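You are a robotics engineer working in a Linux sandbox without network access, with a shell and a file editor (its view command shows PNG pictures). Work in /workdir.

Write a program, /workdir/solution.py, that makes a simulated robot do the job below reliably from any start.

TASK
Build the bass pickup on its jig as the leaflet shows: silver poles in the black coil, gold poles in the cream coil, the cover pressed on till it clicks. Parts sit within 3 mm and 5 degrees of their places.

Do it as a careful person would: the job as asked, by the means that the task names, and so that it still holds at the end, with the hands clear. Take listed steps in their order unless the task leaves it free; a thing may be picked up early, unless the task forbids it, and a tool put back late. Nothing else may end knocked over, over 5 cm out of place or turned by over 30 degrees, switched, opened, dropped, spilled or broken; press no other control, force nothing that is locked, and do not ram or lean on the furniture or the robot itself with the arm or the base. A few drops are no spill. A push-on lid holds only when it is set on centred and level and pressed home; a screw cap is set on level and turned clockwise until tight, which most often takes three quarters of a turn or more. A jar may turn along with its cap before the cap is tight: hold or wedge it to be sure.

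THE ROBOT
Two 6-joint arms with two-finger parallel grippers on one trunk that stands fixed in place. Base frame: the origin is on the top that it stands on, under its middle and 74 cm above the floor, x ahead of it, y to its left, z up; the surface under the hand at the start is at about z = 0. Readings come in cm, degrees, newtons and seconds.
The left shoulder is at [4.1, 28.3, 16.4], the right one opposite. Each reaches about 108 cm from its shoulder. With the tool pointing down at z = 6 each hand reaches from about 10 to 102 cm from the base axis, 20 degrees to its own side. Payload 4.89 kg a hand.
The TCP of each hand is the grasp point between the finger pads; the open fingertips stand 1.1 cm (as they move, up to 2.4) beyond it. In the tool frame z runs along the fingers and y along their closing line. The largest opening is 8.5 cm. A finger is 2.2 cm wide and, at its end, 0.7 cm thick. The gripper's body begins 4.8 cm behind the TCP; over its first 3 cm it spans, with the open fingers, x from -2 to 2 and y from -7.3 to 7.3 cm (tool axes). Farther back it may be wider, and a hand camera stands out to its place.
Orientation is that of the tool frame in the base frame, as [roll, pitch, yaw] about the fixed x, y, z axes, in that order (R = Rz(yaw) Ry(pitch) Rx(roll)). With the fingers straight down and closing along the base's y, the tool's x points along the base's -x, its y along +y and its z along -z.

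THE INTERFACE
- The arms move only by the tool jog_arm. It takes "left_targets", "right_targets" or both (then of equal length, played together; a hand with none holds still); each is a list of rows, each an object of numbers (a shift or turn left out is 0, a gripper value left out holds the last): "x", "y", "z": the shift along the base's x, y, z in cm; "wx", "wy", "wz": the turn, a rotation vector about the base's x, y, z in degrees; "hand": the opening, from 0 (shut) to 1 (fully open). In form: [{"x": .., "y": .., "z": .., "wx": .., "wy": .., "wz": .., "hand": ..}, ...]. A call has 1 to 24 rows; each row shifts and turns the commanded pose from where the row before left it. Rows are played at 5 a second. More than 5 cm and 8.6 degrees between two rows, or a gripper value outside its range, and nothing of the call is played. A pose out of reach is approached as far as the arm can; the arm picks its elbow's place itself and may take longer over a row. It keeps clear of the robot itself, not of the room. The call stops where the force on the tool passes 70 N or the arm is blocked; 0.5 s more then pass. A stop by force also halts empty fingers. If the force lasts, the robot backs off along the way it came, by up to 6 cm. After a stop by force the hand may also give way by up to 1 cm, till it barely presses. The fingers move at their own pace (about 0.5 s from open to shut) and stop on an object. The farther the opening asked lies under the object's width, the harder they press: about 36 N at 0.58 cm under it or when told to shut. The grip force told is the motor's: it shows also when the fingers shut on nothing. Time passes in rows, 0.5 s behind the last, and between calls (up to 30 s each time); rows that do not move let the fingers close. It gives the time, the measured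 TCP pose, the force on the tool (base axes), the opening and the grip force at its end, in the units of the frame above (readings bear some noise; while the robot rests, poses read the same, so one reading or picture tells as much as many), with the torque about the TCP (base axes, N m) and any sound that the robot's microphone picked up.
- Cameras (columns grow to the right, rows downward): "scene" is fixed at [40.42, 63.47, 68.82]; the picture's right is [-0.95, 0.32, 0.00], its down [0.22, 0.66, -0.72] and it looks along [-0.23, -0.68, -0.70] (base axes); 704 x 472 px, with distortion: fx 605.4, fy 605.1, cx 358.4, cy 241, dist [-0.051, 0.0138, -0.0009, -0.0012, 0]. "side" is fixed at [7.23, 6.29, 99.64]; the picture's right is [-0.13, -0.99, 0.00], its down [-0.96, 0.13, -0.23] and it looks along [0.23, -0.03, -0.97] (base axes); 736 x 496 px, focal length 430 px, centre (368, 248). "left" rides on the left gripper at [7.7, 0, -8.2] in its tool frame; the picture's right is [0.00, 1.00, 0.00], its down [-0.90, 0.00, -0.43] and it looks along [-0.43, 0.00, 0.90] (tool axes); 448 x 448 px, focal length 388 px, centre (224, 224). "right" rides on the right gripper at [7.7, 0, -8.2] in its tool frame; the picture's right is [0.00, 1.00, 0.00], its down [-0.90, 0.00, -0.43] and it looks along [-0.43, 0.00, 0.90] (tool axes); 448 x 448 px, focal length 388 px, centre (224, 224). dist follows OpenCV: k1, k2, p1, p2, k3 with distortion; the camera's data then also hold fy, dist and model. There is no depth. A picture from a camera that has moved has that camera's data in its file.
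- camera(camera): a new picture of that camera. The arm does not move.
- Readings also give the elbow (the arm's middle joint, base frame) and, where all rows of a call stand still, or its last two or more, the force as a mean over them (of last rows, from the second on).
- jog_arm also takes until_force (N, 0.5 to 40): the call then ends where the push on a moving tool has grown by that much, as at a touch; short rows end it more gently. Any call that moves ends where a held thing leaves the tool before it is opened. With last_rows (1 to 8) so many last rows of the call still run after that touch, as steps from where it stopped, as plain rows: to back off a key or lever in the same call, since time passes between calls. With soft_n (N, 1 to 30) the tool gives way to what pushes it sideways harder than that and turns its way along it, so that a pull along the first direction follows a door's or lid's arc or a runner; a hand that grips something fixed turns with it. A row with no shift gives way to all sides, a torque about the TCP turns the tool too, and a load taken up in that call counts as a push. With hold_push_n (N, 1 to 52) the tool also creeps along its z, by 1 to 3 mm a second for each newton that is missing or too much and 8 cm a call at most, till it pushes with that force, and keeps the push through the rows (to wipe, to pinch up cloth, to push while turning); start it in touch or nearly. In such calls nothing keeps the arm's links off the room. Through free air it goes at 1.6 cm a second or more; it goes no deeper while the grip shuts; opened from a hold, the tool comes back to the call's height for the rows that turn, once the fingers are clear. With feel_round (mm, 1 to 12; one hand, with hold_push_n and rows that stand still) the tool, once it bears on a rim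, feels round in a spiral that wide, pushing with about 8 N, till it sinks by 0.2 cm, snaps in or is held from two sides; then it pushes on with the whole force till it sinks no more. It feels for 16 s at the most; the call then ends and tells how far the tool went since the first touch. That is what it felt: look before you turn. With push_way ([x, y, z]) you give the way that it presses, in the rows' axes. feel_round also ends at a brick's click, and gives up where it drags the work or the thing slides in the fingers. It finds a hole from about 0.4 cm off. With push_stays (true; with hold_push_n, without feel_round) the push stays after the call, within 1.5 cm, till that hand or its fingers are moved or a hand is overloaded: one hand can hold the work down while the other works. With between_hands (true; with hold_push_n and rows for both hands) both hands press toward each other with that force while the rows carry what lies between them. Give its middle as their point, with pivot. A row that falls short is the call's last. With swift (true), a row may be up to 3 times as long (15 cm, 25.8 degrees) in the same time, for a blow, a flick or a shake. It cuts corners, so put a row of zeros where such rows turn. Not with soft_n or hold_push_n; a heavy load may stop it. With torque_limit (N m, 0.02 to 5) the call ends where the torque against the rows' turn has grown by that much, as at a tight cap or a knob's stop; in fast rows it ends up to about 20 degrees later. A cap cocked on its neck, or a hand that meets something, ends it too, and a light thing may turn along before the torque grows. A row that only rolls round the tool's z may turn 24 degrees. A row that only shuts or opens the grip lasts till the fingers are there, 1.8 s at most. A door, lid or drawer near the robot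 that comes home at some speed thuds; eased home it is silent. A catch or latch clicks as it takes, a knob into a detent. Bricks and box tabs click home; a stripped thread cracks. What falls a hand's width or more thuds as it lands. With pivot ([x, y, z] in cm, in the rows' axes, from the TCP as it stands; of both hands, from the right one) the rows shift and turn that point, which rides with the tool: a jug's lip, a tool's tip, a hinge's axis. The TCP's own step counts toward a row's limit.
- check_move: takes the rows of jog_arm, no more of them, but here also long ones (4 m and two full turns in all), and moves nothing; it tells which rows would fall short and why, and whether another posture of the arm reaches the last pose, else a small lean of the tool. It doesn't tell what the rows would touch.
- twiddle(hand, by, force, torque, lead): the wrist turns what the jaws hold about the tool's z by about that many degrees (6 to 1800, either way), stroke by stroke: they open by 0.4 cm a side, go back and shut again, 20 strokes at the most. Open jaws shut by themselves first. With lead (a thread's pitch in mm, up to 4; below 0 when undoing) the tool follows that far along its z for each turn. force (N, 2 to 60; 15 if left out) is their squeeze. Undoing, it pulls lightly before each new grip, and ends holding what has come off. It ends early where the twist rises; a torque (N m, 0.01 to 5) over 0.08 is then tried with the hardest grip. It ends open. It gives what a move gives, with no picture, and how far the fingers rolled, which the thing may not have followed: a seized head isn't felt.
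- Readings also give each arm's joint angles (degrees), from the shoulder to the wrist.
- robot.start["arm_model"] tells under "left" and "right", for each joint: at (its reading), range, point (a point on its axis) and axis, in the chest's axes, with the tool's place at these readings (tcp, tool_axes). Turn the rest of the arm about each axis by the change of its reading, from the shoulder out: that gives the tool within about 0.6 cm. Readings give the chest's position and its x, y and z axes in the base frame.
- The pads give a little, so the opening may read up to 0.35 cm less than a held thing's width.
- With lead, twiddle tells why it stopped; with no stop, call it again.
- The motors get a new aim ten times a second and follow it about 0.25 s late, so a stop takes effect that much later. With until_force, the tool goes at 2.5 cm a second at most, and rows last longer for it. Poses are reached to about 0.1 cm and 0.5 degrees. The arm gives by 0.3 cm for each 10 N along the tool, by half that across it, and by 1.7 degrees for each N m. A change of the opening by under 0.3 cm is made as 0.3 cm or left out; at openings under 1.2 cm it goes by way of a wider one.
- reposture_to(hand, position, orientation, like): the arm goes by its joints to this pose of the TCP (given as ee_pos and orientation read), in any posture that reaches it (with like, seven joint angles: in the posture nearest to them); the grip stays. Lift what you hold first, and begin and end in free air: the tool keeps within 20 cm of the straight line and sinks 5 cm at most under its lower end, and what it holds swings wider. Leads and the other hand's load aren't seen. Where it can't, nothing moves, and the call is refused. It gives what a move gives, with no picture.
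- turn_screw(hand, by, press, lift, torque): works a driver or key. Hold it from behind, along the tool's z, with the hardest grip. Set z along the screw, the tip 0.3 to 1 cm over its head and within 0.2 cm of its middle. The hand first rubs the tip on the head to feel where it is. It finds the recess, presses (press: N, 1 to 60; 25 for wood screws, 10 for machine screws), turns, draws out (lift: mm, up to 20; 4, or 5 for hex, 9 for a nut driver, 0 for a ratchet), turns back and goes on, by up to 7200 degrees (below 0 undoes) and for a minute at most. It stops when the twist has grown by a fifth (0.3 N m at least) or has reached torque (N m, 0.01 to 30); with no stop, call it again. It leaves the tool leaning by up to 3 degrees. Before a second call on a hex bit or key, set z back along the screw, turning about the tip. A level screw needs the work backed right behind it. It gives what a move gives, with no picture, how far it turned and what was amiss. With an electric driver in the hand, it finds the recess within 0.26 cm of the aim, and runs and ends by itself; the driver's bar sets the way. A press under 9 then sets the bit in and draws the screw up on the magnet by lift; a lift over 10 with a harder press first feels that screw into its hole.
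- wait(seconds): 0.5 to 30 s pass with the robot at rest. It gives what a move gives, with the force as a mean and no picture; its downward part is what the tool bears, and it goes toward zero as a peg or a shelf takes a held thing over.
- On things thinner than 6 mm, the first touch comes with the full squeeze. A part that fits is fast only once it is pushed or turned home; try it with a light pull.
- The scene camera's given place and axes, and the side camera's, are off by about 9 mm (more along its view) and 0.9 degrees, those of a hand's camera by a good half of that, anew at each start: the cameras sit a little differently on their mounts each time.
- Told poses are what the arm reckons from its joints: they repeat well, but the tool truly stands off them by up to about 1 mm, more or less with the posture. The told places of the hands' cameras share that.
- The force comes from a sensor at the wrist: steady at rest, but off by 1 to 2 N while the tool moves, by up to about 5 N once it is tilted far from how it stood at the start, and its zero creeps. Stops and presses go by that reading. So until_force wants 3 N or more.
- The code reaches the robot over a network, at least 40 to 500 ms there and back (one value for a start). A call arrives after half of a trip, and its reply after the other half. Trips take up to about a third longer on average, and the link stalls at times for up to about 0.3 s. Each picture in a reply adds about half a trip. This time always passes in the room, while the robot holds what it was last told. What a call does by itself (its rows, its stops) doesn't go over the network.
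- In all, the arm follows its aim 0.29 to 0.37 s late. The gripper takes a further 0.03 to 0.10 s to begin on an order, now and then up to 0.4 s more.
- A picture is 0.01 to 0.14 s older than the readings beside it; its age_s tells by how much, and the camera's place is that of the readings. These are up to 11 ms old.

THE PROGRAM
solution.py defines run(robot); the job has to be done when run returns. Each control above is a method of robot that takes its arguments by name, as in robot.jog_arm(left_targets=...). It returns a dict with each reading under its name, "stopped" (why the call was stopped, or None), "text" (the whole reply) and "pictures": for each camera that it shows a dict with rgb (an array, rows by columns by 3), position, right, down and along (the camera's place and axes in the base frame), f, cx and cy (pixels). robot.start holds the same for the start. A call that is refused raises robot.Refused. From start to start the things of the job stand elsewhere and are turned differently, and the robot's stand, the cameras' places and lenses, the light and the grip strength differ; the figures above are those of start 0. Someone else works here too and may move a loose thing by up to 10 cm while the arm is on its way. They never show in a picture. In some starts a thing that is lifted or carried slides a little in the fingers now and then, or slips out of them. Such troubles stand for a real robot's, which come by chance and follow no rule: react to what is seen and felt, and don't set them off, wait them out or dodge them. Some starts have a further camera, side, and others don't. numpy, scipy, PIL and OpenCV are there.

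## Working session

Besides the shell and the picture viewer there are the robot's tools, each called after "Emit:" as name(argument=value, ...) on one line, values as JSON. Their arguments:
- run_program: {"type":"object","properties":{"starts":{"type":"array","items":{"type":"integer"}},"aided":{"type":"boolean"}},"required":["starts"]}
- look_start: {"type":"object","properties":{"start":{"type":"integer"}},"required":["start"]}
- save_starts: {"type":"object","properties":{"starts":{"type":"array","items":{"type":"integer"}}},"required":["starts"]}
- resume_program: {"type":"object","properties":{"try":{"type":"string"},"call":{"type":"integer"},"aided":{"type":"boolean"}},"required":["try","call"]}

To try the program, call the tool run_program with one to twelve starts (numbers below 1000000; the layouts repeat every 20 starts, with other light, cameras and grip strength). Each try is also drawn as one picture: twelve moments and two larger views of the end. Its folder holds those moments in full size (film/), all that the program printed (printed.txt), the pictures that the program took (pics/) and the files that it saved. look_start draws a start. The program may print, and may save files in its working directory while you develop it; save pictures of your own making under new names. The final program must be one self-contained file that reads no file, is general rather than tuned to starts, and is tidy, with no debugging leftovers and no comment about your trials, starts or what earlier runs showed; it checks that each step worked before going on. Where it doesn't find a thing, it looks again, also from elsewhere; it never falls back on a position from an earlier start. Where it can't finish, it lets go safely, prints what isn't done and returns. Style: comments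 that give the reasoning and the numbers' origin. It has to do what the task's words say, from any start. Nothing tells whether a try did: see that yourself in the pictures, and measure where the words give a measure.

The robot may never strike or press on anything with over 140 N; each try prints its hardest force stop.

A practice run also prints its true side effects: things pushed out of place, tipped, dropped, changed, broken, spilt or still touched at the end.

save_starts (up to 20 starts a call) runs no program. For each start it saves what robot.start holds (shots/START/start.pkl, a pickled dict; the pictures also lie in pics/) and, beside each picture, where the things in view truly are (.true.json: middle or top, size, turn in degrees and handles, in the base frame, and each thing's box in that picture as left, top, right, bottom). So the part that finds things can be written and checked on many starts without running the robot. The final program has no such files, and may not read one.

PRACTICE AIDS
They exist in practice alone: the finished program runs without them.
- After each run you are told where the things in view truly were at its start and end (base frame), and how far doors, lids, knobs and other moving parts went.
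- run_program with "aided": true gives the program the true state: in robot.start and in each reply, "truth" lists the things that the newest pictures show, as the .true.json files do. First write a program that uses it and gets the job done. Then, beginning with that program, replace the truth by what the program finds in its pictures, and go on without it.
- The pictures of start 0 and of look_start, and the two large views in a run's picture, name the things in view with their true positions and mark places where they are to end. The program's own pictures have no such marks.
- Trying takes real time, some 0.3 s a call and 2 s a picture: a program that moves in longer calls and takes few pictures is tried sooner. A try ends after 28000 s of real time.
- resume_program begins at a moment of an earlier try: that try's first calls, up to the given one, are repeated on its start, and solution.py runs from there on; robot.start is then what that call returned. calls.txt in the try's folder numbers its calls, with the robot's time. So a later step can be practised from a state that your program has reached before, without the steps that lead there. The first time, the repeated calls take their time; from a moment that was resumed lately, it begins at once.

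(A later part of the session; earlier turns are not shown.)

```bash
cd /workdir; cat src/a_head.py src/b_shapes.py
```

```text
"""Builds the bass pickup on its jig: plate, magnet, two coils, eight poles, cover.

Everything is found with the two hand cameras. Each part has a small edge model that is fitted to
the pictures: on the bench before it is gripped, in the fingers just over its seat, and once more
after it is let go. Lengths are in cm, angles in degrees, poses are 4 x 4 matrices.
"""
import collections
import functools
import itertools

import cv2
import numpy as np
from scipy import fft, ndimage, stats
from scipy.spatial.transform import Rotation

UP = np.array([0.0, 0.0, 1.0])
SIGNS = (1, -1)


# ---------------------------------------------------------------- poses

def pose(x=0.0, y=0.0, z=0.0, yaw=0.0, pitch=0.0, roll=0.0):
    T = np.eye(4)
    T[:3, :3] = Rotation.from_euler("ZYX", [yaw, pitch, roll], degrees=True).as_matrix()
    T[:3, 3] = x, y, z
    return T


def nudge(step):
    """The pose made of a shift and a rotation vector (radians)."""
    T = np.eye(4)
    T[:3, :3] = Rotation.from_rotvec(step[3:]).as_matrix()
    T[:3, 3] = step[:3]
    return T


def step_of(T):
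    return np.r_[T[:3, 3], Rotation.from_matrix(T[:3, :3]).as_rotvec()]


def inv(T):
    return np.linalg.inv(T)


def carry(T, points):
    return np.asarray(points) @ T[:3, :3].T + T[:3, 3]


def shifted(T, shift):
    return pose(*shift) @ T


def raised(T, dz):
    return pose(z=dz) @ T


def yaw_of(T):
    return np.degrees(np.arctan2(T[1, 0], T[0, 0]))


def tilt_of(T):
    return np.degrees(np.arccos(np.clip(T[2, 2], -1, 1)))


def wrap(angle, period=360.0):
    return (angle + period / 2) % period - period / 2


def apart(A, B):
    """Distance of two poses in the plane of the bench."""
    return np.linalg.norm(A[:2, 3] - B[:2, 3])


# ---------------------------------------------------------------- the things' shapes
# An edge is sampled as rows of 12 numbers: a point, the edge's direction there, and the normals
# of the two faces that meet in it. It can be seen where one of these faces looks at the camera.

def line(a, b, face1, face2, spacing=0.25):
    a, b = np.array(a, float), np.array(b, float)
    length = np.linalg.norm(b - a)
    n = max(1, round(length / spacing))
    points = a + (np.arange(n)[:, None] + 0.5) / n * (b - a)
    return np.c_[points, np.tile(np.r_[(b - a) / length, face1, face2], (n, 1))]


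def arc(centre, radius, n, start=0, end=360, face=UP, wall=True):
    """A level arc at the rim of a top or bottom face; without a wall, the rim of a hole or a mark."""
    angle = np.radians(start + (end - start) * (np.arange(n) + 0.5) / n)
    out = np.c_[np.cos(angle), np.sin(angle), np.zeros(n)]
    faces = np.tile(face, (n, 1))
    return np.c_[centre + radius * out, np.cross(UP, out), faces, out if wall else faces]


def outline(half_x, half_y, z, corner, at=(0, 0), face=UP, spacing=0.25):
    """A level rectangle with round corners, at the rim of a top or bottom face."""
    x, y = at
    edges = []
    for s in SIGNS:
        a, b = half_x - corner, half_y - corner
        edges.append(line([x - a, y + s * half_y, z], [x + a, y + s * half_y, z], face, [0, s, 0], spacing))
        edges.append(line([x + s * half_x, y - b, z], [x + s * half_x, y + b, z], face, [s, 0, 0], spacing))
    if corner > 0.5:
        for k, (sx, sy) in enumerate([(1, 1), (-1, 1), (-1, -1), (1, -1)]):
            edges.append(arc([x + sx * a, y + sy * b, z], corner, 6, 90 * k, 90 * k + 90, face))
    return np.vstack(edges)


def box(half_x, half_y, z0, z1, at=(0, 0)):
    return np.array([[at[0] - half_x, at[1] - half_y, z0], [at[0] + half_x, at[1] + half_y, z1]])


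def grid(xs, ys, z):
    return np.array([[x, y, z] for x in xs for y in ys], float)


def skin(boxes, spacing):
    """Points all over the boxes' faces."""
    points = []
    for solid in boxes:
        axes = [np.linspace(low, high, int((high - low) / spacing) + 2) for low, high in solid.T]
        cloud = np.array(list(itertools.product(*axes)))
        points.append(cloud[((cloud == solid[0]) | (cloud == solid[1])).any(1)])
    return np.vstack(points)


class Shape:
    """A thing's solid boxes, edges, round posts (x, y, z0, z1, radius) and colour spots.

    Its origin is the middle of its underside and x is its long way.
    """

    def __init__(self, boxes, edges=(), posts=(), spots=None):
        self.boxes, self.edges = boxes, np.vstack([np.zeros((0, 12)), *edges])
        self.posts, self.spots = posts, spots
        self.size = np.ptp(np.vstack(boxes), axis=0)

    def skin(self):
        return skin(self.boxes, 0.5)

    def edges_from(self, eye):
        """The edges that face the eye, with the posts' outlines, which depend on where the eye is."""
        edges = [self.edges]
        for x, y, z0, z1, radius in self.posts:
            toward = np.array([eye[0] - x, eye[1] - y, 0.0])
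            distance = np.linalg.norm(toward) + 1e-9
            toward /= distance
            k = min(radius / distance, 1.0)
            for s in SIGNS:
                p = [x, y, 0] + radius * (k * toward + s * np.sqrt(1 - k * k) * np.cross(UP, toward))
                edges.append(line(p + z0 * UP, p + z1 * UP, toward, toward, 0.15))
        edges = np.vstack(edges)
        sight = eye - edges[:, :3]
        sight /= np.linalg.norm(sight, axis=1, keepdims=True)
        return edges[np.maximum((sight * edges[:, 6:9]).sum(1), (sight * edges[:, 9:]).sum(1)) > 0.15]


# Edges were measured by fitting these models to close views from all round, heights of seats by touch.
HOLES_X = (-2.85, -0.95, 0.95, 2.85)  # pole holes along a coil
ROW_Y = 1.2                           # the coils' axes beside the plate's
JIG_TOP, JIG_PIN_TOP = 2.4, 3.35
PLATE_TOP, RAIL_TOP, PLATE_PIN_TOP = 0.15, 0.75, 1.45
REST_TOP = 1.0                        # of the block that the magnet comes on
CORNERS = list(itertools.product(SIGNS, SIGNS))

JIG = Shape(
    [box(7.5, 3.8, 0, 0.9), box(6.4, 2.0, 0, 2.3)] + [box(0.2, 0.2, 0, JIG_PIN_TOP, (5.7 * s, 0)) for s in SIGNS],
    # The upper block's rim is rounded, and shows 1 mm under its top.
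    [outline(7.5, 3.8, 0.88, 0.3), outline(7.5, 3.8, 0.03, 0.3, face=-UP), outline(6.39, 1.99, 2.3, 0.2)]
    + [arc([6.6 * s, 2.9 * t, 0.98], 0.34, 12, wall=False) for s, t in CORNERS],
    posts=[(5.7 * s, 0, JIG_TOP, JIG_PIN_TOP - 0.3, 0.21) for s in SIGNS],
    spots=grid((-4, -2, 0, 2, 4), (-1, 1), JIG_TOP))

PLATE = Shape(
    [box(5.05, 2.75, 0, PLATE_TOP), box(6.3, 0.75, 0, PLATE_TOP)]
    + [box(3.6, 0.17, 0, RAIL_TOP, (0, 2.08 * s)) for s in SIGNS]
    + [box(0.16, 0.16, 0, PLATE_PIN_TOP, (4.0 * s, ROW_Y * t)) for s, t in CORNERS],
    [line([-4.75, 2.75 * s, PLATE_TOP], [4.75, 2.75 * s, PLATE_TOP], UP, UP) for s in SIGNS]
    + [line([5.05 * s, 0.95 * t, PLATE_TOP], [5.05 * s, 2.45 * t, PLATE_TOP], UP, UP, 0.2) for s, t in CORNERS]
    + [line([5.2 * s, 0.78 * t, PLATE_TOP], [6.05 * s, 0.64 * t, PLATE_TOP], UP, UP, 0.2) for s, t in CORNERS]
    + [line([6.3 * s, -0.35, PLATE_TOP], [6.3 * s, 0.35, PLATE_TOP], UP, UP, 0.15) for s in SIGNS]
    + [arc([5.7 * s, 0, PLATE_TOP], 0.23, 12, wall=False) for s in SIGNS]
    + [outline(3.6, 0.17, RAIL_TOP - 0.01, 0.05, (0, 2.08 * s), spacing=0.35) for s in SIGNS],
    posts=[(4.0 * s, ROW_Y * t, 0.3, PLATE_PIN_TOP - 0.2, 0.17) for s, t in CORNERS],
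    spots=grid((-4.6, -2.7, -1, 0, 1, 2.7, 4.6), (-0.3, 0.3), PLATE_TOP))

MAGNET = Shape(
    [box(3.2, 0.6, 0, 0.6)],
    [outline(3.18, 0.58, 0.58, 0.1, spacing=0.15), outline(3.18, 0.58, 0.02, 0.1, face=-UP)],
    spots=grid(np.linspace(-2.7, 2.7, 9), (-0.25, 0.25), 0.6))

COIL = Shape(
    [box(3.9, 1.13, 0, 1.3), box(4.35, 0.8, 0, 1.3), box(4.58, 0.3, 0, 1.3)],
    [outline(4.6, 1.15, 1.3, 0.92), outline(4.6, 1.15, 0, 0.92, face=-UP, spacing=0.5)]
    + [arc([x, 0, 1.3], 0.48, 16, wall=False) for x in HOLES_X]
    + [arc([4.0 * s, 0, 1.3], 0.19, 8, wall=False) for s in SIGNS],
    spots=grid((-3.6, -1.9, 0, 1.9, 3.6), (-0.65, 0.65), 1.3))

POLE = Shape(
    [box(0.42, 0.42, 0, 2.2)],
    [arc([0, 0, 2.17], 0.45, 24), arc([0, 0, 0.04], 0.46, 20, face=-UP)],
    posts=[(0, 0, 0.15, 2.05, 0.47)],
    spots=grid((-0.18, 0, 0.18), (-0.18, 0, 0.18), 2.2))

# From close by, the two rims of a pole's chamfer show apart.
POLE_FACE = Shape(POLE.boxes, [arc([0, 0, 2.2], 0.395, 24), arc([0, 0, 0], 0.43, 20, face=-UP)])
POLE_OUTLINE = Shape(POLE.boxes, [arc([0, 0, 2.12], 0.47, 24), arc([0, 0, 0], 0.43, 20, face=-UP)])

COVER = Shape(
    [box(4.92, 2.69, 0, 2.15)],
    [outline(4.9, 2.67, 2.13, 0.36), outline(4.92, 2.69, 0, 0.36, face=-UP, spacing=0.5)]
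    + [arc([x, ROW_Y * s, 2.15], 0.525, 12, wall=False) for x in HOLES_X for s in SIGNS],
    spots=grid((-4, -1.9, 0, 1.9, 4), (-2.1, 0, 2.1), 2.15))

# Things that only have to be kept clear of: the poles' rack and the wooden rests.
RACK = Shape(
    [box(6.7, 3.6, 0, 1.3)],
    [outline(6.7, 3.6, 1.28, 0.2)]
    + [arc([x, 2.1 * s, 1.3], 0.51, 12, wall=False) for x in (-5.1, -1.7, 1.7, 5.1) for s in SIGNS])

PLATE_REST = Shape(
    [box(0.3, 1.8, 0, 1.4, (3.0 * s, 0)) for s in SIGNS] + [box(3.0, 0.8, 0, 0.3)],
    [outline(0.3, 1.8, 1.35, 0.05, (3.0 * s, 0), spacing=0.2) for s in SIGNS])

MAGNET_REST = Shape([box(2.5, 1.3, 0, REST_TOP)])

# The camera mast at the robot's origin: its round foot, a block, the bracket over that, and the column.
MAST = Shape([box(x, y, 0, 4.2) for x, y in [(5.0, 2.2), (4.5, 3.5), (3.5, 4.5), (2.2, 5.0)]]
             + [box(3.5, 3.5, 0, 8.4), box(9.3, 2.7, 8.4, 10.7, (-2, 0)), box(9.0, 2.5, 10, 60, (-7, 0))])


def tip_reach(gap):
    """How far the fingertips stand beyond the TCP: they swing on 5.7 cm links.

    Fitted to touches on the bench; gives the stated 1.1 cm when open and 2.4 cm when shut.
    """
    return np.sqrt(5.71 ** 2 - (gap / 2 - 0.55) ** 2) - 3.25


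def finger_boxes(gap):
    """Pads, finger backs and links in the tool frame, as the hand camera shows them."""
    g, tip = gap / 2, tip_reach(gap)
    sections = [(1.15, 0.0, 0.8, 0.0, 4.0), (1.15, 0.0, 1.5, 1.0, 4.0), (2.0, -0.3, 3.3, 3.3, 9.0)]
    return [box(half_x, (outer - inner) / 2, tip - back, tip - front, (0, s * (g + (outer + inner) / 2)))
            for half_x, inner, outer, front, back in sections for s in SIGNS]


def corners_of(solid):
    return np.array(list(itertools.product(*solid.T)))


def hidden(points, eye, solids):
    """Which points a box hides from the eye. `solids` lists (pose, boxes)."""
    result = np.zeros(len(points), bool)
    for T, boxes in solids:
        back = inv(T)
        start = carry(back, points)
        ray = carry(back, eye) - start + 1e-9
        for low, high in boxes:
            # Shrunk a little, so that a box doesn't hide its own edges.
            t0, t1 = (low + 0.06 - start) / ray, (high - 0.06 - start) / ray
            enter, leave = np.minimum(t0, t1).max(1), np.maximum(t0, t1).min(1)
            result |= (enter < leave) & (leave > 0) & (enter < 1)
    return result


def distance_to(points, solids):
    """The least distance from any of the points to any box; below 0 inside one."""
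    least = np.inf
    for T, boxes in solids:
        local = carry(inv(T), points)
        for low, high in boxes:
            out = np.maximum(low - local, local - high)
            least = min(least, (np.linalg.norm(np.maximum(out, 0), axis=1) + np.minimum(out.max(1), 0)).min())
    return least
```

```bash
cd /workdir; cat src/c_vision.py
```

```text
# ---------------------------------------------------------------- pictures and model fitting

class Lens:
    """One hand camera: its told place on the tool, how far it truly sits off that, and its colour cast."""

    def __init__(self, picture, tool):
        told = np.eye(4)
        told[:3, :3] = Rotation.from_matrix(np.c_[picture["right"], picture["down"], picture["along"]]).as_matrix()
        told[:3, 3] = picture["position"]
        self.told, self.error = inv(tool) @ told, np.eye(4)
        self.balance = np.ones(3)


class View:
    """One hand camera picture, with the tool's pose and the fingers' opening at that moment."""

    def __init__(self, picture, lens, tool, gap):
        self.lens, self.tool, self.gap = lens, tool, gap
        self.focal = picture["f"]
        self.centre = np.array([picture["cx"], picture["cy"]]) - 0.5  # pixel middles are whole numbers
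        self.image = cv2.GaussianBlur(np.asarray(picture["rgb"], np.float32), (0, 0), 0.7)
        self.size = np.array(self.image.shape[1::-1])
        # Most of a picture is plain, so its median step over 1 px is the grain; an edge must top it.
        grain = np.median(np.linalg.norm(np.diff(self.image, axis=1), axis=2))
        self.faint = max(2.5, 2.0 * grain)

    @property
    def camera(self):
        # Reckoned from the tool, so that picture and fingers share the arm's error of about 1 mm.
        return self.tool @ self.lens.told @ self.lens.error

    @property
    def fingers(self):
        return self.tool, finger_boxes(self.gap)

    def project(self, points):
        local = carry(inv(self.camera), points)
        return local[..., :2] / np.maximum(local[..., 2:], 1.0) * self.focal + self.centre

    def inside(self, pixels, margin=3):
        return ((pixels > margin) & (pixels < self.size - 1 - margin)).all(-1)

    def sample(self, pixels, image=None):
        pixels = pixels.astype(np.float32)
        return cv2.remap(self.image if image is None else image, pixels[..., 0], pixels[..., 1],
                         cv2.INTER_CUBIC, borderMode=cv2.BORDER_REPLICATE)

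    def shows(self, points, solids=()):
        return self.inside(self.project(points)) & ~hidden(points, self.camera[:3, 3], [self.fingers, *solids])

    def clear_of_fingers(self):
        mask = np.ones(self.image.shape[:2], np.float32)
        for solid in finger_boxes(self.gap):
            pixels = self.project(carry(self.tool, corners_of(solid)))
            cv2.fillConvexPoly(mask, cv2.convexHull(pixels.round().astype(np.int32)), 0)
        return cv2.erode(mask, np.ones((9, 9)))


def find_edges(view, shape, T, solids, reach):
    """Looks for the picture's edge within `reach` pixels across each visible edge of the model.

    Returns the model points, their normals in the picture, how far off the edge lies along the
    normal, and whether there was one.
    """
    edges = shape.edges_from(carry(inv(T), view.camera[:3, 3]))
    edges = edges[view.shows(carry(T, edges[:, :3]), [(T, shape.boxes), *solids])]
    if not len(edges):
        return edges[:, :3], np.zeros((0, 2)), np.zeros(0), np.zeros(0, bool)
    pixels = view.project(carry(T, edges[:, :3]))
    along = view.project(carry(T, edges[:, :3] + 0.01 * edges[:, 3:6])) - pixels
    along /= np.linalg.norm(along, axis=1, keepdims=True) + 1e-12
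    normal = along[:, ::-1] * [-1, 1]

    offsets = np.arange(-reach - 1, reach + 1.25, 0.5)
    across = pixels[:, None] + offsets[:, None] * normal[:, None]
    profile = sum(view.sample(across + k * along[:, None]) for k in (-1, 0, 1)) / 3
    strength = np.linalg.norm(profile[:, 2:] - profile[:, :-2], axis=2)
    before, middle, after = strength[:, :-2], strength[:, 1:-1], strength[:, 2:]
    offsets = offsets[2:-2]
    # Capped, so that a strong foreign edge doesn't outvote a clear one in the right place.
    worth = np.where((middle >= before) & (middle > after) & (middle > view.faint),
                     np.minimum(middle / (4 * view.faint), 1), 0)
    rows = np.arange(len(edges))

    expected, spread = np.zeros(len(edges)), 0.6 * reach
    if reach > 3:
        # Far from home, all points first vote for one common shift in the picture.
        votes = ndimage.gaussian_filter1d(worth, 1.5 + reach / 8, axis=1)
        steps = np.arange(-reach, reach + 0.5, 1.0)
        shifts = grid(steps, steps, 0)[:, :2]
        shifts = shifts[np.linalg.norm(shifts, axis=1) <= reach]
        columns = np.round((shifts @ normal.T + reach) * 2).astype(int)
        expected, spread = normal @ shifts[votes[rows, columns].sum(1).argmax()], 1.5 + reach / 4
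    worth = worth * np.exp(-0.5 * ((offsets - expected[:, None]) / spread) ** 2)
    best = worth.argmax(1)
    a, b, c = before[rows, best], middle[rows, best], after[rows, best]
    off = offsets[best] + 0.25 * (a - c) / np.minimum(a - 2 * b + c, -1e-6)
    return edges[:, :3], normal, off, worth[rows, best] > 0.02


# Leeway of a fit about its first guess (cm along, then radians about the thing's x, y, z).
FLAT = np.array([2.0, 2.0, 0.002, 1e-4, 1e-4, 0.2])    # lying flat at a known height
LEVEL = np.array([2.0, 2.0, 1.0, 1e-4, 1e-4, 0.2])     # level, at any height
FREE = np.array([2.0, 2.0, 2.0, 0.5, 0.5, 0.3])
MOUNT_LEEWAY = np.array([1.0, 1.0, 1.0, 0.02, 0.02, 0.02])  # twice the stated 5 mm and 0.5 degrees


def fit(shape, guess, views, leeway, solids=(), reach=10, lens=None):
    """Moves the model until its edges lie on the pictures'; with `lens`, finds its mount as well.

    Returns the pose and the share of the visible edges that are then found within a pixel.
    """
    T = guess
    stiffness = 1 / np.r_[leeway, MOUNT_LEEWAY if lens else []] ** 2
    for span in [r for r in (24, 16, 10, 6, 4) if r <= reach] + [3, 2, 2]:
        slopes, misses = [], []
        for view in views:
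            points, normal, off, found = find_edges(view, shape, T, solids, span)
            points, normal = points[found], normal[found]
            relative = inv(view.camera) @ T
            local = carry(relative, points)
            # How far the edge moves along its normal (px) for each cm that the point moves.
            slope = np.c_[normal, -(normal * local[:, :2]).sum(1) / local[:, 2]] * view.focal / local[:, 2:]
            own = slope @ relative[:3, :3]
            slopes.append(np.c_[own, np.cross(points, own), -slope, -np.cross(local, slope)])
            misses.append(off[found])
        slopes, misses = np.vstack(slopes)[:, :len(stiffness)], np.concatenate(misses)
        if len(misses) < 8:
            return guess, 0.0
        strayed = np.r_[step_of(inv(guess) @ T), step_of(lens.error) if lens else []]
        step = np.zeros(len(stiffness))
        for scale in (2 * span, span, span / 2, span / 4, span / 4, span / 4):
            # Cauchy weights shed wrong edges. Neighbours share their error, hence the low 0.3.
            weight = 0.3 / (1 + ((misses - slopes @ step) / scale) ** 2)
            step = np.linalg.solve(slopes.T @ (slopes * weight[:, None]) + np.diag(stiffness),
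                                   slopes.T @ (weight * misses) - stiffness * strayed)
        T = T @ nudge(step[:6])
        if lens:
            lens.error = lens.error @ nudge(step[6:])
    return T, agreement(shape, T, views, solids)


def fit_close(shape, guess, views, leeway, solids=(), reach=10):
    """Like fit, for pictures from close by, where the light decides which of a pole's rims shows."""
    models = (POLE_FACE, POLE_OUTLINE) if shape is POLE else (shape,)
    return max((fit(model, guess, views, leeway, solids, reach) for model in models), key=lambda result: result[1])


def agreement(shape, T, views, solids=()):
    """The share of the visible edges that are found within a pixel.

    The tool's told pose errs with the arm's posture, so pictures taken from different places
    differ by up to 3 pixels: among several, each may be shifted as a whole.
    """
    hits = []
    for view in views:
        _, normal, off, found = find_edges(view, shape, T, solids, 2 if len(views) == 1 else 4)
        shift = np.zeros(2)
        for scale in (4, 1, 0.5) if len(views) > 1 else ():
            weighted = normal.T * found / (1 + ((off - normal @ shift) / scale) ** 2)
            shift = np.linalg.solve(weighted @ normal + 0.5 * np.eye(2), weighted @ off)
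        hits.append(found & (abs(off - normal @ shift) < 1.0))
    hits = np.concatenate(hits)
    # A few stray points at a picture's border prove nothing.
    return hits.sum() / max(len(hits), 0.3 * len(shape.edges))


def colour_at(points, views, solids=()):
    """The median colour of those of the points that the views show, with the cast taken out."""
    colours = [view.sample(view.project(points)[None])[0][view.shows(points, solids)] * view.lens.balance
               for view in views]
    colours = np.vstack(colours)
    return np.median(colours, axis=0) if len(colours) else np.full(3, np.nan)
```

```bash
cd /workdir; cat src/d_search.py
```

```text
# ---------------------------------------------------------------- searching the bench

CELL = 0.1  # cm per pixel of a map; about what a survey picture resolves


def around(T, reach):
    """The area (x from, x to, y from, y to) within this reach of a pose."""
    return T[0, 3] - reach, T[0, 3] + reach, T[1, 3] - reach, T[1, 3] + reach


def bench_map(views, height, area):
    """The views, redrawn as seen from straight above on the plane at this height.

    Returns each cell's place, edge (a complex number: clearness, and twice the direction) and
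    colour. Where views overlap, the steepest and nearest counts most.
    """
    x0, x1, y0, y1 = area
    xs, ys = np.meshgrid(np.arange(x0, x1, CELL), np.arange(y0, y1, CELL), indexing="ij")
    cells = np.dstack([xs, ys, np.full(xs.shape, height)])
    edges, colours, total = np.zeros(xs.shape, complex), np.zeros(cells.shape), np.full(xs.shape, 1e-9)
    for view in views:
        pixels = view.project(cells)
        sight = view.camera[:3, 3] - cells
        distance = np.linalg.norm(sight, axis=2)
        weight = view.inside(pixels) * (view.sample(pixels, view.clear_of_fingers()) > 0.9)
        weight = weight * (sight[..., 2] / distance) ** 6 * (30 / distance) ** 2
        image = view.sample(pixels)
        slope = cv2.Sobel(image, cv2.CV_32F, 0, 1) / 8 + 1j * cv2.Sobel(image, cv2.CV_32F, 1, 0) / 8
        doubled = (slope ** 2).sum(2)
        edges += weight * doubled / (abs(doubled) + (1.5 * view.faint) ** 2)
        colours += weight[..., None] * image * view.lens.balance
        total += weight
    return cells, edges / total, np.maximum(colours / total[..., None], 0.01)


def proposals(shape, views, area, lie):
    """Poses in the area for the shape lying like this, best first: its upper edges are matched at every turn."""
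    rim = shape.edges_from(carry(inv(lie), 100 * UP))
    rim = np.c_[carry(lie, rim[:, :3]), rim[:, 3:6] @ lie[:3, :3].T]
    level = np.sort(rim[:, 2])[len(rim) // 2]
    rim = rim[abs(rim[:, 2] - level) < 0.5]
    cells, edges, _ = bench_map(views, level, area)
    length = np.linalg.norm(rim[:, :2], axis=1).max()
    size = [fft.next_fast_len(n + int((length + 1) / CELL)) for n in edges.shape]
    blur = 0.6 + length / 8  # covers the 2 degrees by which the nearest turn can be off
    spectrum = fft.fft2(ndimage.gaussian_filter(edges, blur).astype(np.complex64), size)
    best, best_yaw = np.full(edges.shape, -np.inf), np.zeros(edges.shape)
    for yaw in [0] if length < 0.5 else range(0, 180, 4):
        along = carry(pose(yaw=yaw), rim[:, 3:6])
        at = np.round(carry(pose(yaw=yaw), rim[:, :3])[:, :2] / CELL).astype(int)
        kernel = np.zeros(size, np.complex64)
        np.add.at(kernel, tuple(at.T), -(along[:, 0] + 1j * along[:, 1]) ** 2 * blur / len(rim))
        score = fft.ifft2(spectrum * fft.fft2(kernel).conj()).real[:edges.shape[0], :edges.shape[1]]
        best_yaw[score > best] = yaw
        best = np.maximum(best, score)
    # True places score 0.35 and more, plain bench under 0.1.
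    peaks = np.argwhere((best == ndimage.maximum_filter(best, int(1.0 / CELL))) & (best > 0.15))
    return [pose(*cells[at][:2], 0, best_yaw[at]) @ lie for at in sorted(map(tuple, peaks), key=lambda at: -best[at])]


def largest_patch(mask, least_area):
    labels, count = ndimage.label(ndimage.binary_opening(mask, iterations=2))
    areas = np.bincount(labels.ravel(), minlength=2)[1:] * CELL ** 2
    return labels == areas.argmax() + 1 if areas.max() > least_area else None


def saturation(colour):
    return 1 - colour.min(-1) / colour.max(-1)


class Thing:
    def __init__(self, name, shape, T):
        self.name, self.shape, self.pose = name, shape, T
        self.seen_close, self.tries = False, 0
        self.views = []  # of a thing that lies askew, the pictures that together give its pose

    @property
    def solid(self):
        return self.pose, self.shape.boxes

    @property
    def outside(self):
        return carry(self.pose, self.shape.skin)

    @property
    def lying(self):
        return tilt_of(self.pose) > 35

    def covers(self, T, margin):
        """Whether the pose lies on this thing, as seen from above."""
        point = carry(inv(self.pose), T[:3, 3])[:2]
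        return any(((low[:2] - margin < point) & (point < high[:2] + margin)).all()
                   for low, high in self.shape.boxes if low[2] < 1)


def find_jig(views):
    """The jig's rough pose. One picture at a time, the likeliest first: they don't yet agree with each other."""
    for view in reversed(views):
        fits = [fit(JIG, T, [view], LEVEL) for T in proposals(JIG, [view], (5, 45, -25, 30), pose())[:3]]
        T, quality = max(fits, key=lambda result: result[1], default=(None, 0))
        if quality > 0.55:
            return pose(*T[:2, 3], 0, yaw_of(T))
    return None


def find_leaflet(views, area):
    """The leaflet's board, by the foot of its white paper. Its drawings look like the parts."""
    cells, _, colours = bench_map(views, 0.0, area)
    # Most bright cells are the bench's pale wood, and paper is bluer than that by 0.3.
    bright, warmth = colours.min(2) > 0.6, np.log(colours[..., 0] / colours[..., 2])
    paper = largest_patch(bright & (warmth < np.median(warmth[bright]) - 0.18) & (cells[..., 0] > 35), 30)
    if paper is None:
        return None
    columns = np.flatnonzero(paper.any(0))[::3]
    foot = cells[paper.argmax(0)[columns], columns]
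    slope, offset = stats.siegelslopes(foot[:, 0], foot[:, 1])
    middle, half = (foot[0, 1] + foot[-1, 1]) / 2, (foot[-1, 1] - foot[0, 1]) / 2 + 5
    # The board is 27 cm high and leans back by 0.7 cm for each cm up: a flight of steps.
    steps = [box(12 - 0.35 * z, half, z, z + 3, (11.5 + 0.35 * z, 0)) for z in range(0, 27, 3)]
    return Thing("leaflet", Shape(steps), pose(offset + slope * middle, middle, 0, -np.degrees(np.arctan(slope))))


def name_by_colour(shape, T, views, solids=()):
    """What an upright thing of this shape is, or None where its colour shows it to be something else.

    Colours count in units of the jig's green.
    """
    if shape in (RACK, PLATE_REST):
        return "rack" if shape is RACK else "plate rest"
    if shape is POLE:
        # Seen from straight above, a top glares white; so the yellowest view decides.
        tops = np.array([colour_at(carry(T, shape.spots), [view], solids) for view in views])
        tops = tops[tops[:, 0] > (0.5 if len(views) > 1 else 0.15)]  # from close by it may mirror the dark hand
        if not len(tops):
            return None
        return "gold pole" if np.log(tops[:, 0] / tops[:, 2]).max() > 0.55 else "silver pole"
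    colour = colour_at(carry(T, shape.spots), views, solids)
    red, green, blue = colour
    if shape is COVER:
        return "cover" if red > 1.7 * max(green, blue) else None
    if shape is COIL:
        return "black coil" if colour.max() < 0.7 else "cream coil" if colour.min() > 0.7 else None
    if shape is MAGNET:
        return "magnet" if saturation(colour) < 0.25 and 0.25 < green < 1.1 else None
    return "plate"


# For each shape: the height it comes at, how many to look for, and the agreement that true ones reach.
SOUGHT = [(COVER, 0, 1, 0.7), (RACK, 0, 1, 0.75), (COIL, 0, 2, 0.68), (MAGNET, REST_TOP, 1, 0.7),
          (PLATE_REST, 0, 1, 0.75), (POLE, 0, 10, 0.6)]


def showing(views, T):
    return [view for view in views if view.inside(view.project(T[:3, 3]), margin=-30)]


def find_upright(views, area, known):
    """The things that stand upright in the area, apart from those that are known already."""
    found = []
    for shape, height, most, enough in SOUGHT:
        count, tries = sum(thing.shape is shape for thing in known), 0
        for guess in proposals(shape, views, area, pose(z=height)) if count < most else []:
            # The plate may lie over one of the larger things, and the magnet lies over its rest.
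            others = [thing for thing in known + found if shape is POLE or thing.shape not in (PLATE, MAGNET_REST)]
            seen_in = showing(views, guess)
            if not seen_in or any(thing.covers(guess, 0.55) for thing in others):
                continue
            solids = [thing.solid for thing in known + found if apart(thing.pose, guess) < 12]
            T, quality = fit(shape, guess, seen_in, FLAT if shape is POLE else LEVEL, solids, reach=4)
            # The arm knows the bench's height better than the pictures do.
            base = height if T[2, 3] > height / 2 else 0
            name = quality > enough and abs(T[2, 3] - base) < 0.4 and name_by_colour(shape, T, seen_in, solids)
            if name and tilt_of(T) < 2:
                found.append(Thing(name, shape, raised(T, base - T[2, 3])))
                count += 1
            tries += 1
            if count == most or tries > most + 12:
                break
    return found


def about_middle(shape, T):
    return pose(z=shape.size[2] / 2) @ T @ pose(z=-shape.size[2] / 2)


def find_askew(name, shape, views, area, known):
    """A part that may lean on something, lie on top of it, or lie on its side; or None."""
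    solids = [thing.solid for thing in known]

    def rests(T, slack):
        """Whether it is on the bench or on a thing, and sunk into neither. The plate may hide what bears it."""
        points = carry(T, shape.skin)
        return -slack < min(points[:, 2].min(), distance_to(points, solids)) < slack + (2.2 if shape is PLATE else 0)

    def ranked(guesses):
        fits = [fit(shape, T, showing(views, T), FREE, solids, reach=6 if shape is POLE else 10)
                for T in guesses if rests(T, 1.5) and showing(views, T)]
        return sorted((result for result in fits if rests(result[0], 0.4)), key=lambda result: -result[1])

    _, width, height = shape.size
    lies = [pose()] + [pose(0, s * height / 2, width / 2, roll=90 * s) for s in {PLATE: (), COVER: SIGNS}.get(shape, (1,))]
    # The things on the bench offer ledges up to the finished pickup's height.
    best = ranked([T for lie in lies for ledge in (0, 1.1, 2.3, 3.4, 4.5)
                   for T in proposals(shape, views, area, raised(lie, ledge))[:12 if shape is POLE else 3]])[:3]
    tilts = [pose(pitch=12 * s) for s in SIGNS] + [pose(roll=18 * s) for s in SIGNS]
    best += ranked([T @ about_middle(shape, tilt) for T, _ in best for tilt in tilts])
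    for T, quality in sorted(best, key=lambda result: -result[1]):
        if T[2, 2] < 0 and shape not in (PLATE, COVER):  # the others are alike above and below
            T = T @ about_middle(shape, pose(roll=180))
        thing = Thing(name, shape, T)
        thing.views = showing(views, T)
        note("askew", name, round(quality, 2), T[:3, 3].round(1), round(tilt_of(T)))
        if quality > 0.7 and (thing.lying or name_by_colour(shape, T, thing.views, solids) == name):
            return thing
    return None
```

```bash
cd /workdir; cat src/e_hand.py src/f_bench.py
```

```text
# ---------------------------------------------------------------- the arms

class Unfinished(Exception):
    """The job can't go on; the text says why."""


class Setback(Exception):
    """Something went wrong that a fresh look and another try may put right."""


FULL_GAP = 8.5
FINGERS_DOWN = np.diag([-1.0, 1.0, -1.0, 1.0])  # at yaw 0 the camera is on the robot's side
CAMERA_AT, CAMERA_ALONG = np.array([7.7, 0.0, -8.1]), np.array([-0.43, 0.0, 0.90])
# From the arm model: the wrist is this far behind the TCP, and this far inside the arm's plane.
WRIST_BACK, WRIST_ASIDE = 24.2, 13.4
AHEAD, AWAY = 20, 130  # swings for parking: clear of the work, and clear of the bench round the arm's own base
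BEAR = 0.3             # commanded this far into the work, the hand bears on it with about 8 N


def tool_pose(position, yaw, lean=0.0):
    """Fingers down; a positive lean swings them away from the camera, which then looks flatter."""
    return pose(*position, yaw, -lean) @ FINGERS_DOWN


def viewpoint(target, distance, yaw, lean):
    """The tool's pose from which the camera looks at the target. A lean of -25 looks straight down."""
    turn = tool_pose([0, 0, 0], yaw, lean)
    return tool_pose(np.asarray(target) - carry(turn, CAMERA_AT + distance * CAMERA_ALONG), yaw, lean)


def backed_off(tool, distance):
    return tool @ pose(z=-distance)


@functools.lru_cache
def hand_skin(gap):
    """The hand's outside in the tool frame: fingers, knuckles, body, camera and the block opposite it."""
    fingers = finger_boxes(gap)
    body = [box(1.2, 6.4 + gap / 9, -8.5, -5.5), box(3.8, 4.0, -22, -7.8),
            box(1.8, 1.5, -11, -7.5, (8.4, 0)), box(1.0, 1.5, -11, -7, (-4.3, 0))]
    return np.vstack([skin(fingers[:4], 0.6), skin(fingers[4:] + body, 2.0)])


class Hand:
    """One arm with its gripper and camera."""

    def __init__(self, robot, side):
        self.robot, self.side = robot, side
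        self.outward = 1 if side == "left" else -1
        self.base = np.array(robot.start["arm_model"][side]["point"][0][:2])
        self.heard = ""
        self.read(robot.start)
        self.lens = Lens(robot.camera(camera=side)["pictures"][side], self.tool)
        self.aim = self.tool                # the commanded pose, which rows start from
        self.thing, self.held = None, None  # what it holds, and that thing's pose in the tool frame

    def read(self, reply):
        self.reply = reply
        roll, pitch, yaw = reply[self.side + "_orientation"]
        self.tool = pose(*reply[self.side + "_ee_pos"], yaw, pitch, roll)
        self.gap = reply[self.side + "_finger_gap"]
        self.force = np.array(reply[self.side + "_force"])
        self.heard += str(reply.get("heard", ""))

    @property
    def outside(self):
        """Points all over the hand and what it holds, in the tool frame."""
        points = hand_skin(round(self.gap, 1))
        return np.vstack([points, carry(self.held, self.thing.shape.skin)]) if self.thing else points

    # ------------------------------------------------------------ the arm's posture

    def heading(self, tool):
        """Where the arm points for this pose of the tool."""
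        x, y = backed_off(tool, WRIST_BACK)[:2, 3] - self.base
        return np.degrees(np.arctan2(y, x) + self.outward * np.arcsin(min(WRIST_ASIDE / np.hypot(x, y), 1)))

    def twist(self, tool):
        """About the last joint's angle for this pose; its range is +-175 degrees."""
        return wrap(yaw_of(tool @ FINGERS_DOWN) - self.heading(tool))

    def wrist(self, tool):
        """The middles of the wrist's three housings, each about 5 cm in radius."""
        across = pose(yaw=self.heading(tool))[:3, 1]
        back = np.cross(across, tool[:3, 2])
        last = backed_off(tool, WRIST_BACK)[:3, 3]
        first = last + 10 * back / np.linalg.norm(back)
        return np.array([last, first, first + self.outward * WRIST_ASIDE * across])

    def suits(self, tool):
        """Whether the last joint has room, and the wrist stays off the arm's upper link and the bench."""
        wrist = self.wrist(tool)
        return abs(self.twist(tool)) < 160 and np.linalg.norm(wrist[0, :2] - self.base) > 24.5 and wrist[:, 2].min() > 12

    def parking(self, swing):
        """High up, with the arm swung this far outward from straight ahead."""
        angle = np.radians(swing) - np.arcsin(WRIST_ASIDE / 42)
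        x, y = self.base + 42 * np.array([np.cos(angle), self.outward * np.sin(angle)])
        return tool_pose([x, y, 34], swing * self.outward)

    @property
    def swing(self):
        """How far out the arm is parked, or None if it isn't."""
        swing = self.outward * self.heading(self.aim)
        parked = swing > AHEAD - 2 and np.linalg.norm((self.parking(swing) - self.aim)[:3, 3]) < 2
        return swing if parked else None

    # ------------------------------------------------------------ moving

    def rows(self, path, step, turn):
        """(row, pose) pairs from the commanded pose along the path; yaw and lean change evenly."""
        rows, last = [], self.aim
        for goal in path:
            start = last
            yaws = np.array([self.heading(T) + self.twist(T) for T in (start, goal)])
            leans = [step_of(pose(yaw=-yaw) @ T @ FINGERS_DOWN)[3:] for T, yaw in zip((start, goal), yaws)]
            angle = abs(yaws[1] - yaws[0]) + np.degrees(np.linalg.norm(leans[1] - leans[0]))
            n = int(np.ceil(max(np.linalg.norm(goal[:3, 3] - start[:3, 3]) / step, angle / turn) - 1e-3))
            for k in range(1, n + 1):
                mix = np.array([1 - k / n, k / n])
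                T = pose(*mix @ [start[:3, 3], goal[:3, 3]], mix @ yaws)
                T = T @ nudge(np.r_[0, 0, 0, mix @ leans]) @ FINGERS_DOWN
                # The robot takes rows to two decimals; following suit keeps the errors from adding up.
                change = np.r_[T[:3, 3] - last[:3, 3], np.degrees(step_of(T @ inv(last))[3:])].round(2)
                T[:3, 3] = last[:3, 3] + change[:3]
                T[:3, :3] = Rotation.from_rotvec(change[3:], degrees=True).as_matrix() @ last[:3, :3]
                rows.append((dict(zip(("x", "y", "z", "wx", "wy", "wz"), change.tolist())), T))
                last = T
        return rows

    def can_follow(self, path):
        rows = [row for row, _ in self.rows(path, 18.0, 45.0)]
        if not 0 < len(rows) <= 24:
            return not rows
        return "every row is in reach" in self.robot.check_move(**{self.side + "_targets": rows})["text"]

    def jog(self, rows, **options):
        """Plays the rows. Returns why the arm stopped early, or None."""
        for first in range(0, len(rows), 24):
            batch = rows[first:first + 24]
            self.read(self.robot.jog_arm(**{self.side + "_targets": [row for row, _ in batch]}, **options))
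            self.aim, stopped = batch[-1][1], self.reply["stopped"]
            off = np.linalg.norm((self.aim - self.tool)[:3, 3])
            if off > 1.5 and "feel_round" not in options:
                stopped = stopped or "it fell short"
            # With nothing pushing on it, the tool is within 0.1 cm of where it is commanded to.
            if stopped or off > 0.2 and np.linalg.norm(self.force) < 3:
                self.aim = self.tool
            if self.thing and (self.gap < 0.25 or "left the tool" in str(stopped)):
                raise Setback(f"the {self.lose().name} slipped out")
            if stopped:
                return stopped
        return None

    def move(self, *path, step=4.0, gap=None):
        # A still row at the end lets the arm settle: a picture is up to 0.14 s older than its pose.
        rows = self.rows(path, min(step, 2.5) if self.thing else step, 8.0)
        rows.append(({}, rows[-1][1] if rows else self.aim))
        if gap is not None:
            rows[0][0]["hand"] = gap / FULL_GAP
        stopped = self.jog(rows)
        if stopped:
            raise Setback(f"the {self.side} arm stopped: {stopped}")

    def swing_to(self, swing):
        if abs(swing - self.swing) > 2:
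            self.move(*map(self.parking, np.linspace(self.swing, swing, 7)))

    def probe(self, shift):
        """Creeps along the shift until it touches with 5 N. Returns whether it did."""
        start = self.aim
        rows = self.rows([shifted(start, shift)], 0.2, 8.0)
        stopped = rows and self.jog(rows + [({}, rows[-1][1])], until_force=5)
        if stopped and "row's line" in stopped:
            self.aim = shifted(start, shift * ((self.tool - start)[:3, 3] @ shift) / (shift @ shift))
        return bool(stopped)

    def lower(self, height):
        """Goes straight down until it bears on something, or the TCP is at this height.

        A touch backs off by a varying amount. So the arm, which gives 0.3 cm for 10 N, is then
        commanded a little further: that reads the true height, and takes a part over a chamfer.
        """
        unloaded = self.force[2]
        while self.aim[2, 3] > height + 0.05 and self.probe((height - self.aim[2, 3]) * UP):
            self.move(raised(self.aim, -BEAR))
            if self.force[2] > unloaded + 3:
                break

    def ease(self):
        """Takes the push off."""
        self.move(raised(self.aim, self.tool[2, 3] - self.aim[2, 3] + 0.05))

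    def feel(self):
        """Feels 3 mm round for the opening under what the hand holds, and pushes it in."""
        if not self.jog([({}, self.aim)] * 2, hold_push_n=8, feel_round=3, push_way=[0, 0, -1]):
            # The search ran out with its push still on. Off the work, the tool shows where it is commanded to.
            self.aim = self.tool
            self.move(raised(self.aim, 0.5))
            self.aim = self.tool

    # ------------------------------------------------------------ fingers and camera

    def set_gap(self, gap):
        self.jog([({"hand": min(gap / FULL_GAP, 1.0)}, self.aim)])

    def lose(self):
        thing, self.thing = self.thing, None
        thing.pose = self.tool @ self.held
        return thing

    def let_go(self, spare):
        """Opens by so much and draws back along the fingers."""
        if self.thing:
            self.lose()
        self.set_gap(self.gap + spare)
        self.move(backed_off(self.aim, 1.5), backed_off(self.aim, 4.5), step=1.0)

    def look(self):
        return View(self.robot.camera(camera=self.side)["pictures"][self.side], self.lens, self.tool, self.gap)


# ---------------------------------------------------------------- what is on the bench

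JIG_LEEWAY = np.array([2.0, 2.0, 0.05, 0.003, 0.003, 0.2])  # on the bench, as well as the arm knows that


class Bench:
    """The two hands, and every thing's place as last seen."""

    def __init__(self, robot):
        self.hands = [Hand(robot, "left"), Hand(robot, "right")]
        self.tall = [Thing("mast", MAST, pose())]  # things that paths must go round
        self.built = []                            # the jig and the parts on it
        self.loose = []
        self.failed_grips = []                     # tool poses that are better not tried again

    @property
    def jig(self):
        return self.built[0]

    def solids(self, near, *left_out):
        return [thing.solid for thing in self.built + self.loose
                if thing not in left_out and apart(thing.pose, near) < 20]

    def other(self, hand):
        return self.hands[1 - self.hands.index(hand)]

    # ------------------------------------------------------------ getting about

    def room_from_tall(self, hand, tool, points):
        """check_move keeps the wrist off the mast, which is part of the robot, but not off the leaflet."""
        tall = [thing.solid for thing in self.tall]
        return min(distance_to(carry(tool, points), tall), distance_to(hand.wrist(tool), tall[1:]) - 6)

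    def route(self, hand, goal, *onward):
        """A path over everything low and round everything tall that the arm can follow, or None."""
        points = hand.outside
        # The finished pickup is 4.8 cm tall.
        height = max([4.8] + [thing.outside[:, 2].max() for thing in self.loose]) + 1.2
        first, last = (raised(T, max(0, height - carry(T, points)[:, 2].min())) for T in (hand.aim, goal))
        # Between x = 21 and 32 the hand can spin freely: its camera stands out by 10 cm.
        free_first, free_last = (pose(x=np.clip(T[0, 3], 21, 32) - T[0, 3]) @ T for T in (first, last))
        middle = [pose(28 - T[0, 3], -T[1, 3]) @ T for T in (first, last)]
        # Leaving or entering a tight place is fine; the way between must be no tighter.
        least = min([2.0] + [self.room_from_tall(hand, T, points) - 0.3 for T in (hand.aim, goal)])
        for between in [], [free_first, free_last], [free_first, *middle, free_last]:
            path = [first, *between, last, goal]
            if (all(self.room_from_tall(hand, T, points) >= least for _, T in hand.rows(path, 2.0, 12.0))
                    and hand.can_follow([*path, *onward])):
                return path
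        return None

    def park(self, hand):
        if hand.swing is None:
            hand.move(*self.route(hand, hand.parking(AHEAD)) or [raised(hand.aim, 10), hand.parking(AHEAD)])

    def make_way(self, hand, goal):
        """Parks the other arm, right round where the goal is near its base, and brings this one back."""
        other = self.other(hand)
        self.park(other)
        if np.linalg.norm(goal[:2, 3] - other.base) < 32:
            other.swing_to(AWAY)
        if hand.swing:
            hand.swing_to(AHEAD)

    # ------------------------------------------------------------ looking

    def views_from(self, hand, places, most=None):
        """Pictures from those of the places that the open hand can get to."""
        views = []
        for place in places:
            if len(views) != most and self.room_from_tall(hand, place, hand_skin(FULL_GAP)) > 1.5:
                self.make_way(hand, place)
                if hand.gap < FULL_GAP - 0.5:
                    hand.set_gap(FULL_GAP)
                path = self.route(hand, place)
                if path:
                    hand.move(*path)
                    views.append(hand.look())
        return views

    def wide_views(self, hand, shift=0.0):
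        """Four pictures from 32 cm up, 37 cm square, that overlap by half."""
        return self.views_from(hand, [viewpoint([x + shift, (y + shift) * hand.outward, 0], 32, 0, -22)
                                      for x, y in [(38, 27), (20, 27), (38, 9), (22, 4)]])

    def rear_view(self, hand, shift=0.0):
        """The strip beside the mast, seen from in front."""
        return self.views_from(hand, [viewpoint([6, (15 + shift) * hand.outward, 0], 32, -170 * hand.outward, -5)])

    def calibrate(self, hand, wide_views):
        """Finds the jig, and from views all round it how this hand's camera sits and tints."""
        jig, views = find_jig(wide_views), []
        if jig is None:
            raise Unfinished("the jig wasn't found")
        for distance in 19.5, 23.0:
            # Turning the hand shows a sideways error of the mount, leaning it an error in depth.
            turns = [(90, 15), (0, -15), (-90, 15), (-90, -25), (-175, 0)]
            views += self.views_from(hand, [viewpoint(carry(jig, 2 * UP), distance, yaw * hand.outward, lean)
                                            for yaw, lean in turns])
            for reach in 24, 16:
                jig, quality = fit(JIG, jig, views, JIG_LEEWAY, reach=reach, lens=hand.lens)
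            if quality > 0.8:
                break
        else:
            raise Unfinished(f"the {hand.side} camera's pictures of the jig don't agree")
        jig, _ = fit(JIG, jig, views + wide_views, JIG_LEEWAY, reach=6, lens=hand.lens)
        # Under white light the jig's wood has 1.27 times its green in red and 0.69 in blue.
        hand.lens.balance = np.array([1.27, 1.0, 0.69]) / colour_at(carry(jig, JIG.spots), views + wide_views)
        # The jig's y is made to point to its lettered side, whose brightness varies the more.
        strips = [carry(jig, grid(np.arange(-3, 3, 0.05), s * np.array([2.8, 3.0, 3.2]), 0.9)) for s in SIGNS]
        busy = [np.mean([view.sample(view.project(strip)[None])[0, :, 1].std() for view in views]) for strip in strips]
        self.built = [Thing("jig", JIG, jig @ pose(yaw=180 * np.argmax(busy)))]

    @property
    def area(self):
        """This station's part of the bench. The next one's small parts, some much like poles, begin 36 cm to the left."""
        y = self.jig.pose[1, 3]
        return -6, 56, y - 44, y + 35

    def get_ready(self):
        views = []
        for hand in self.hands:
            wide = self.wide_views(hand)
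            self.calibrate(hand, wide)
            views += wide + self.rear_view(hand)
        self.tall += filter(None, [find_leaflet(views, (-6, 60, -40, 40))])
        self.take_stock(views, self.area)

    def take_stock(self, views, area, missed=None):
        """Finds the loose parts in the area anew; the missed one also if it has fallen over."""
        x0, x1, y0, y1 = area
        old = [thing for thing in self.loose if thing.shape not in (RACK, PLATE_REST, MAGNET_REST)
               and x0 + 2 < thing.pose[0, 3] < x1 - 2 and y0 + 2 < thing.pose[1, 3] < y1 - 2]
        self.loose = [thing for thing in self.loose if thing not in old]
        found = []

        def known():
            return self.tall + self.built + self.loose + found

        if all(thing.shape is not PLATE for thing in known()):  # it mostly leans on another part
            found += filter(None, [find_askew("plate", PLATE, views, area, known())])
        found += [thing for thing in find_upright(views, area, known())
                  if thing.shape is not POLE or thing.pose[1, 3] < self.area[3]]
        if missed and (missed.shape is POLE or all(thing.name != missed.name for thing in known())):
            found += filter(None, [find_askew(missed.name, missed.shape, views, area, known())])
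        for thing in found:
            for before in old:
                if before.shape is thing.shape and apart(before.pose, thing.pose) < 0.5:
                    thing.tries, thing.seen_close = before.tries, before.seen_close
                    thing.name = before.name if before.seen_close else thing.name
            if thing.shape is MAGNET and thing.pose[2, 3] == REST_TOP:
                self.loose.append(Thing("magnet rest", MAGNET_REST, raised(thing.pose, -REST_TOP)))
        self.loose += found
        note("stock", [(t.name, t.pose[:3, 3].round(1).tolist(), round(tilt_of(t.pose))) for t in found])

    def survey(self, missed, shift):
        views = [view for hand in self.hands for view in self.wide_views(hand, shift) + self.rear_view(hand, shift)]
        self.take_stock(views, self.area, missed)

    def look_round(self, hand, T, missed=None):
        """Takes stock within 14 cm of this place, from three sides: further than a thing gets moved."""
        views = []
        for hand in hand, self.other(hand):
            places = [viewpoint([*T[:2, 3], 0], 30, yaw * hand.outward, lean)
                      for lean in (-12, 5) for yaw in (80, -20, -110, -170)]
            views += self.views_from(hand, filter(hand.suits, places), 3 - len(views))
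            if len(views) >= 2:
                return self.take_stock(views, around(T, 14), missed)
```

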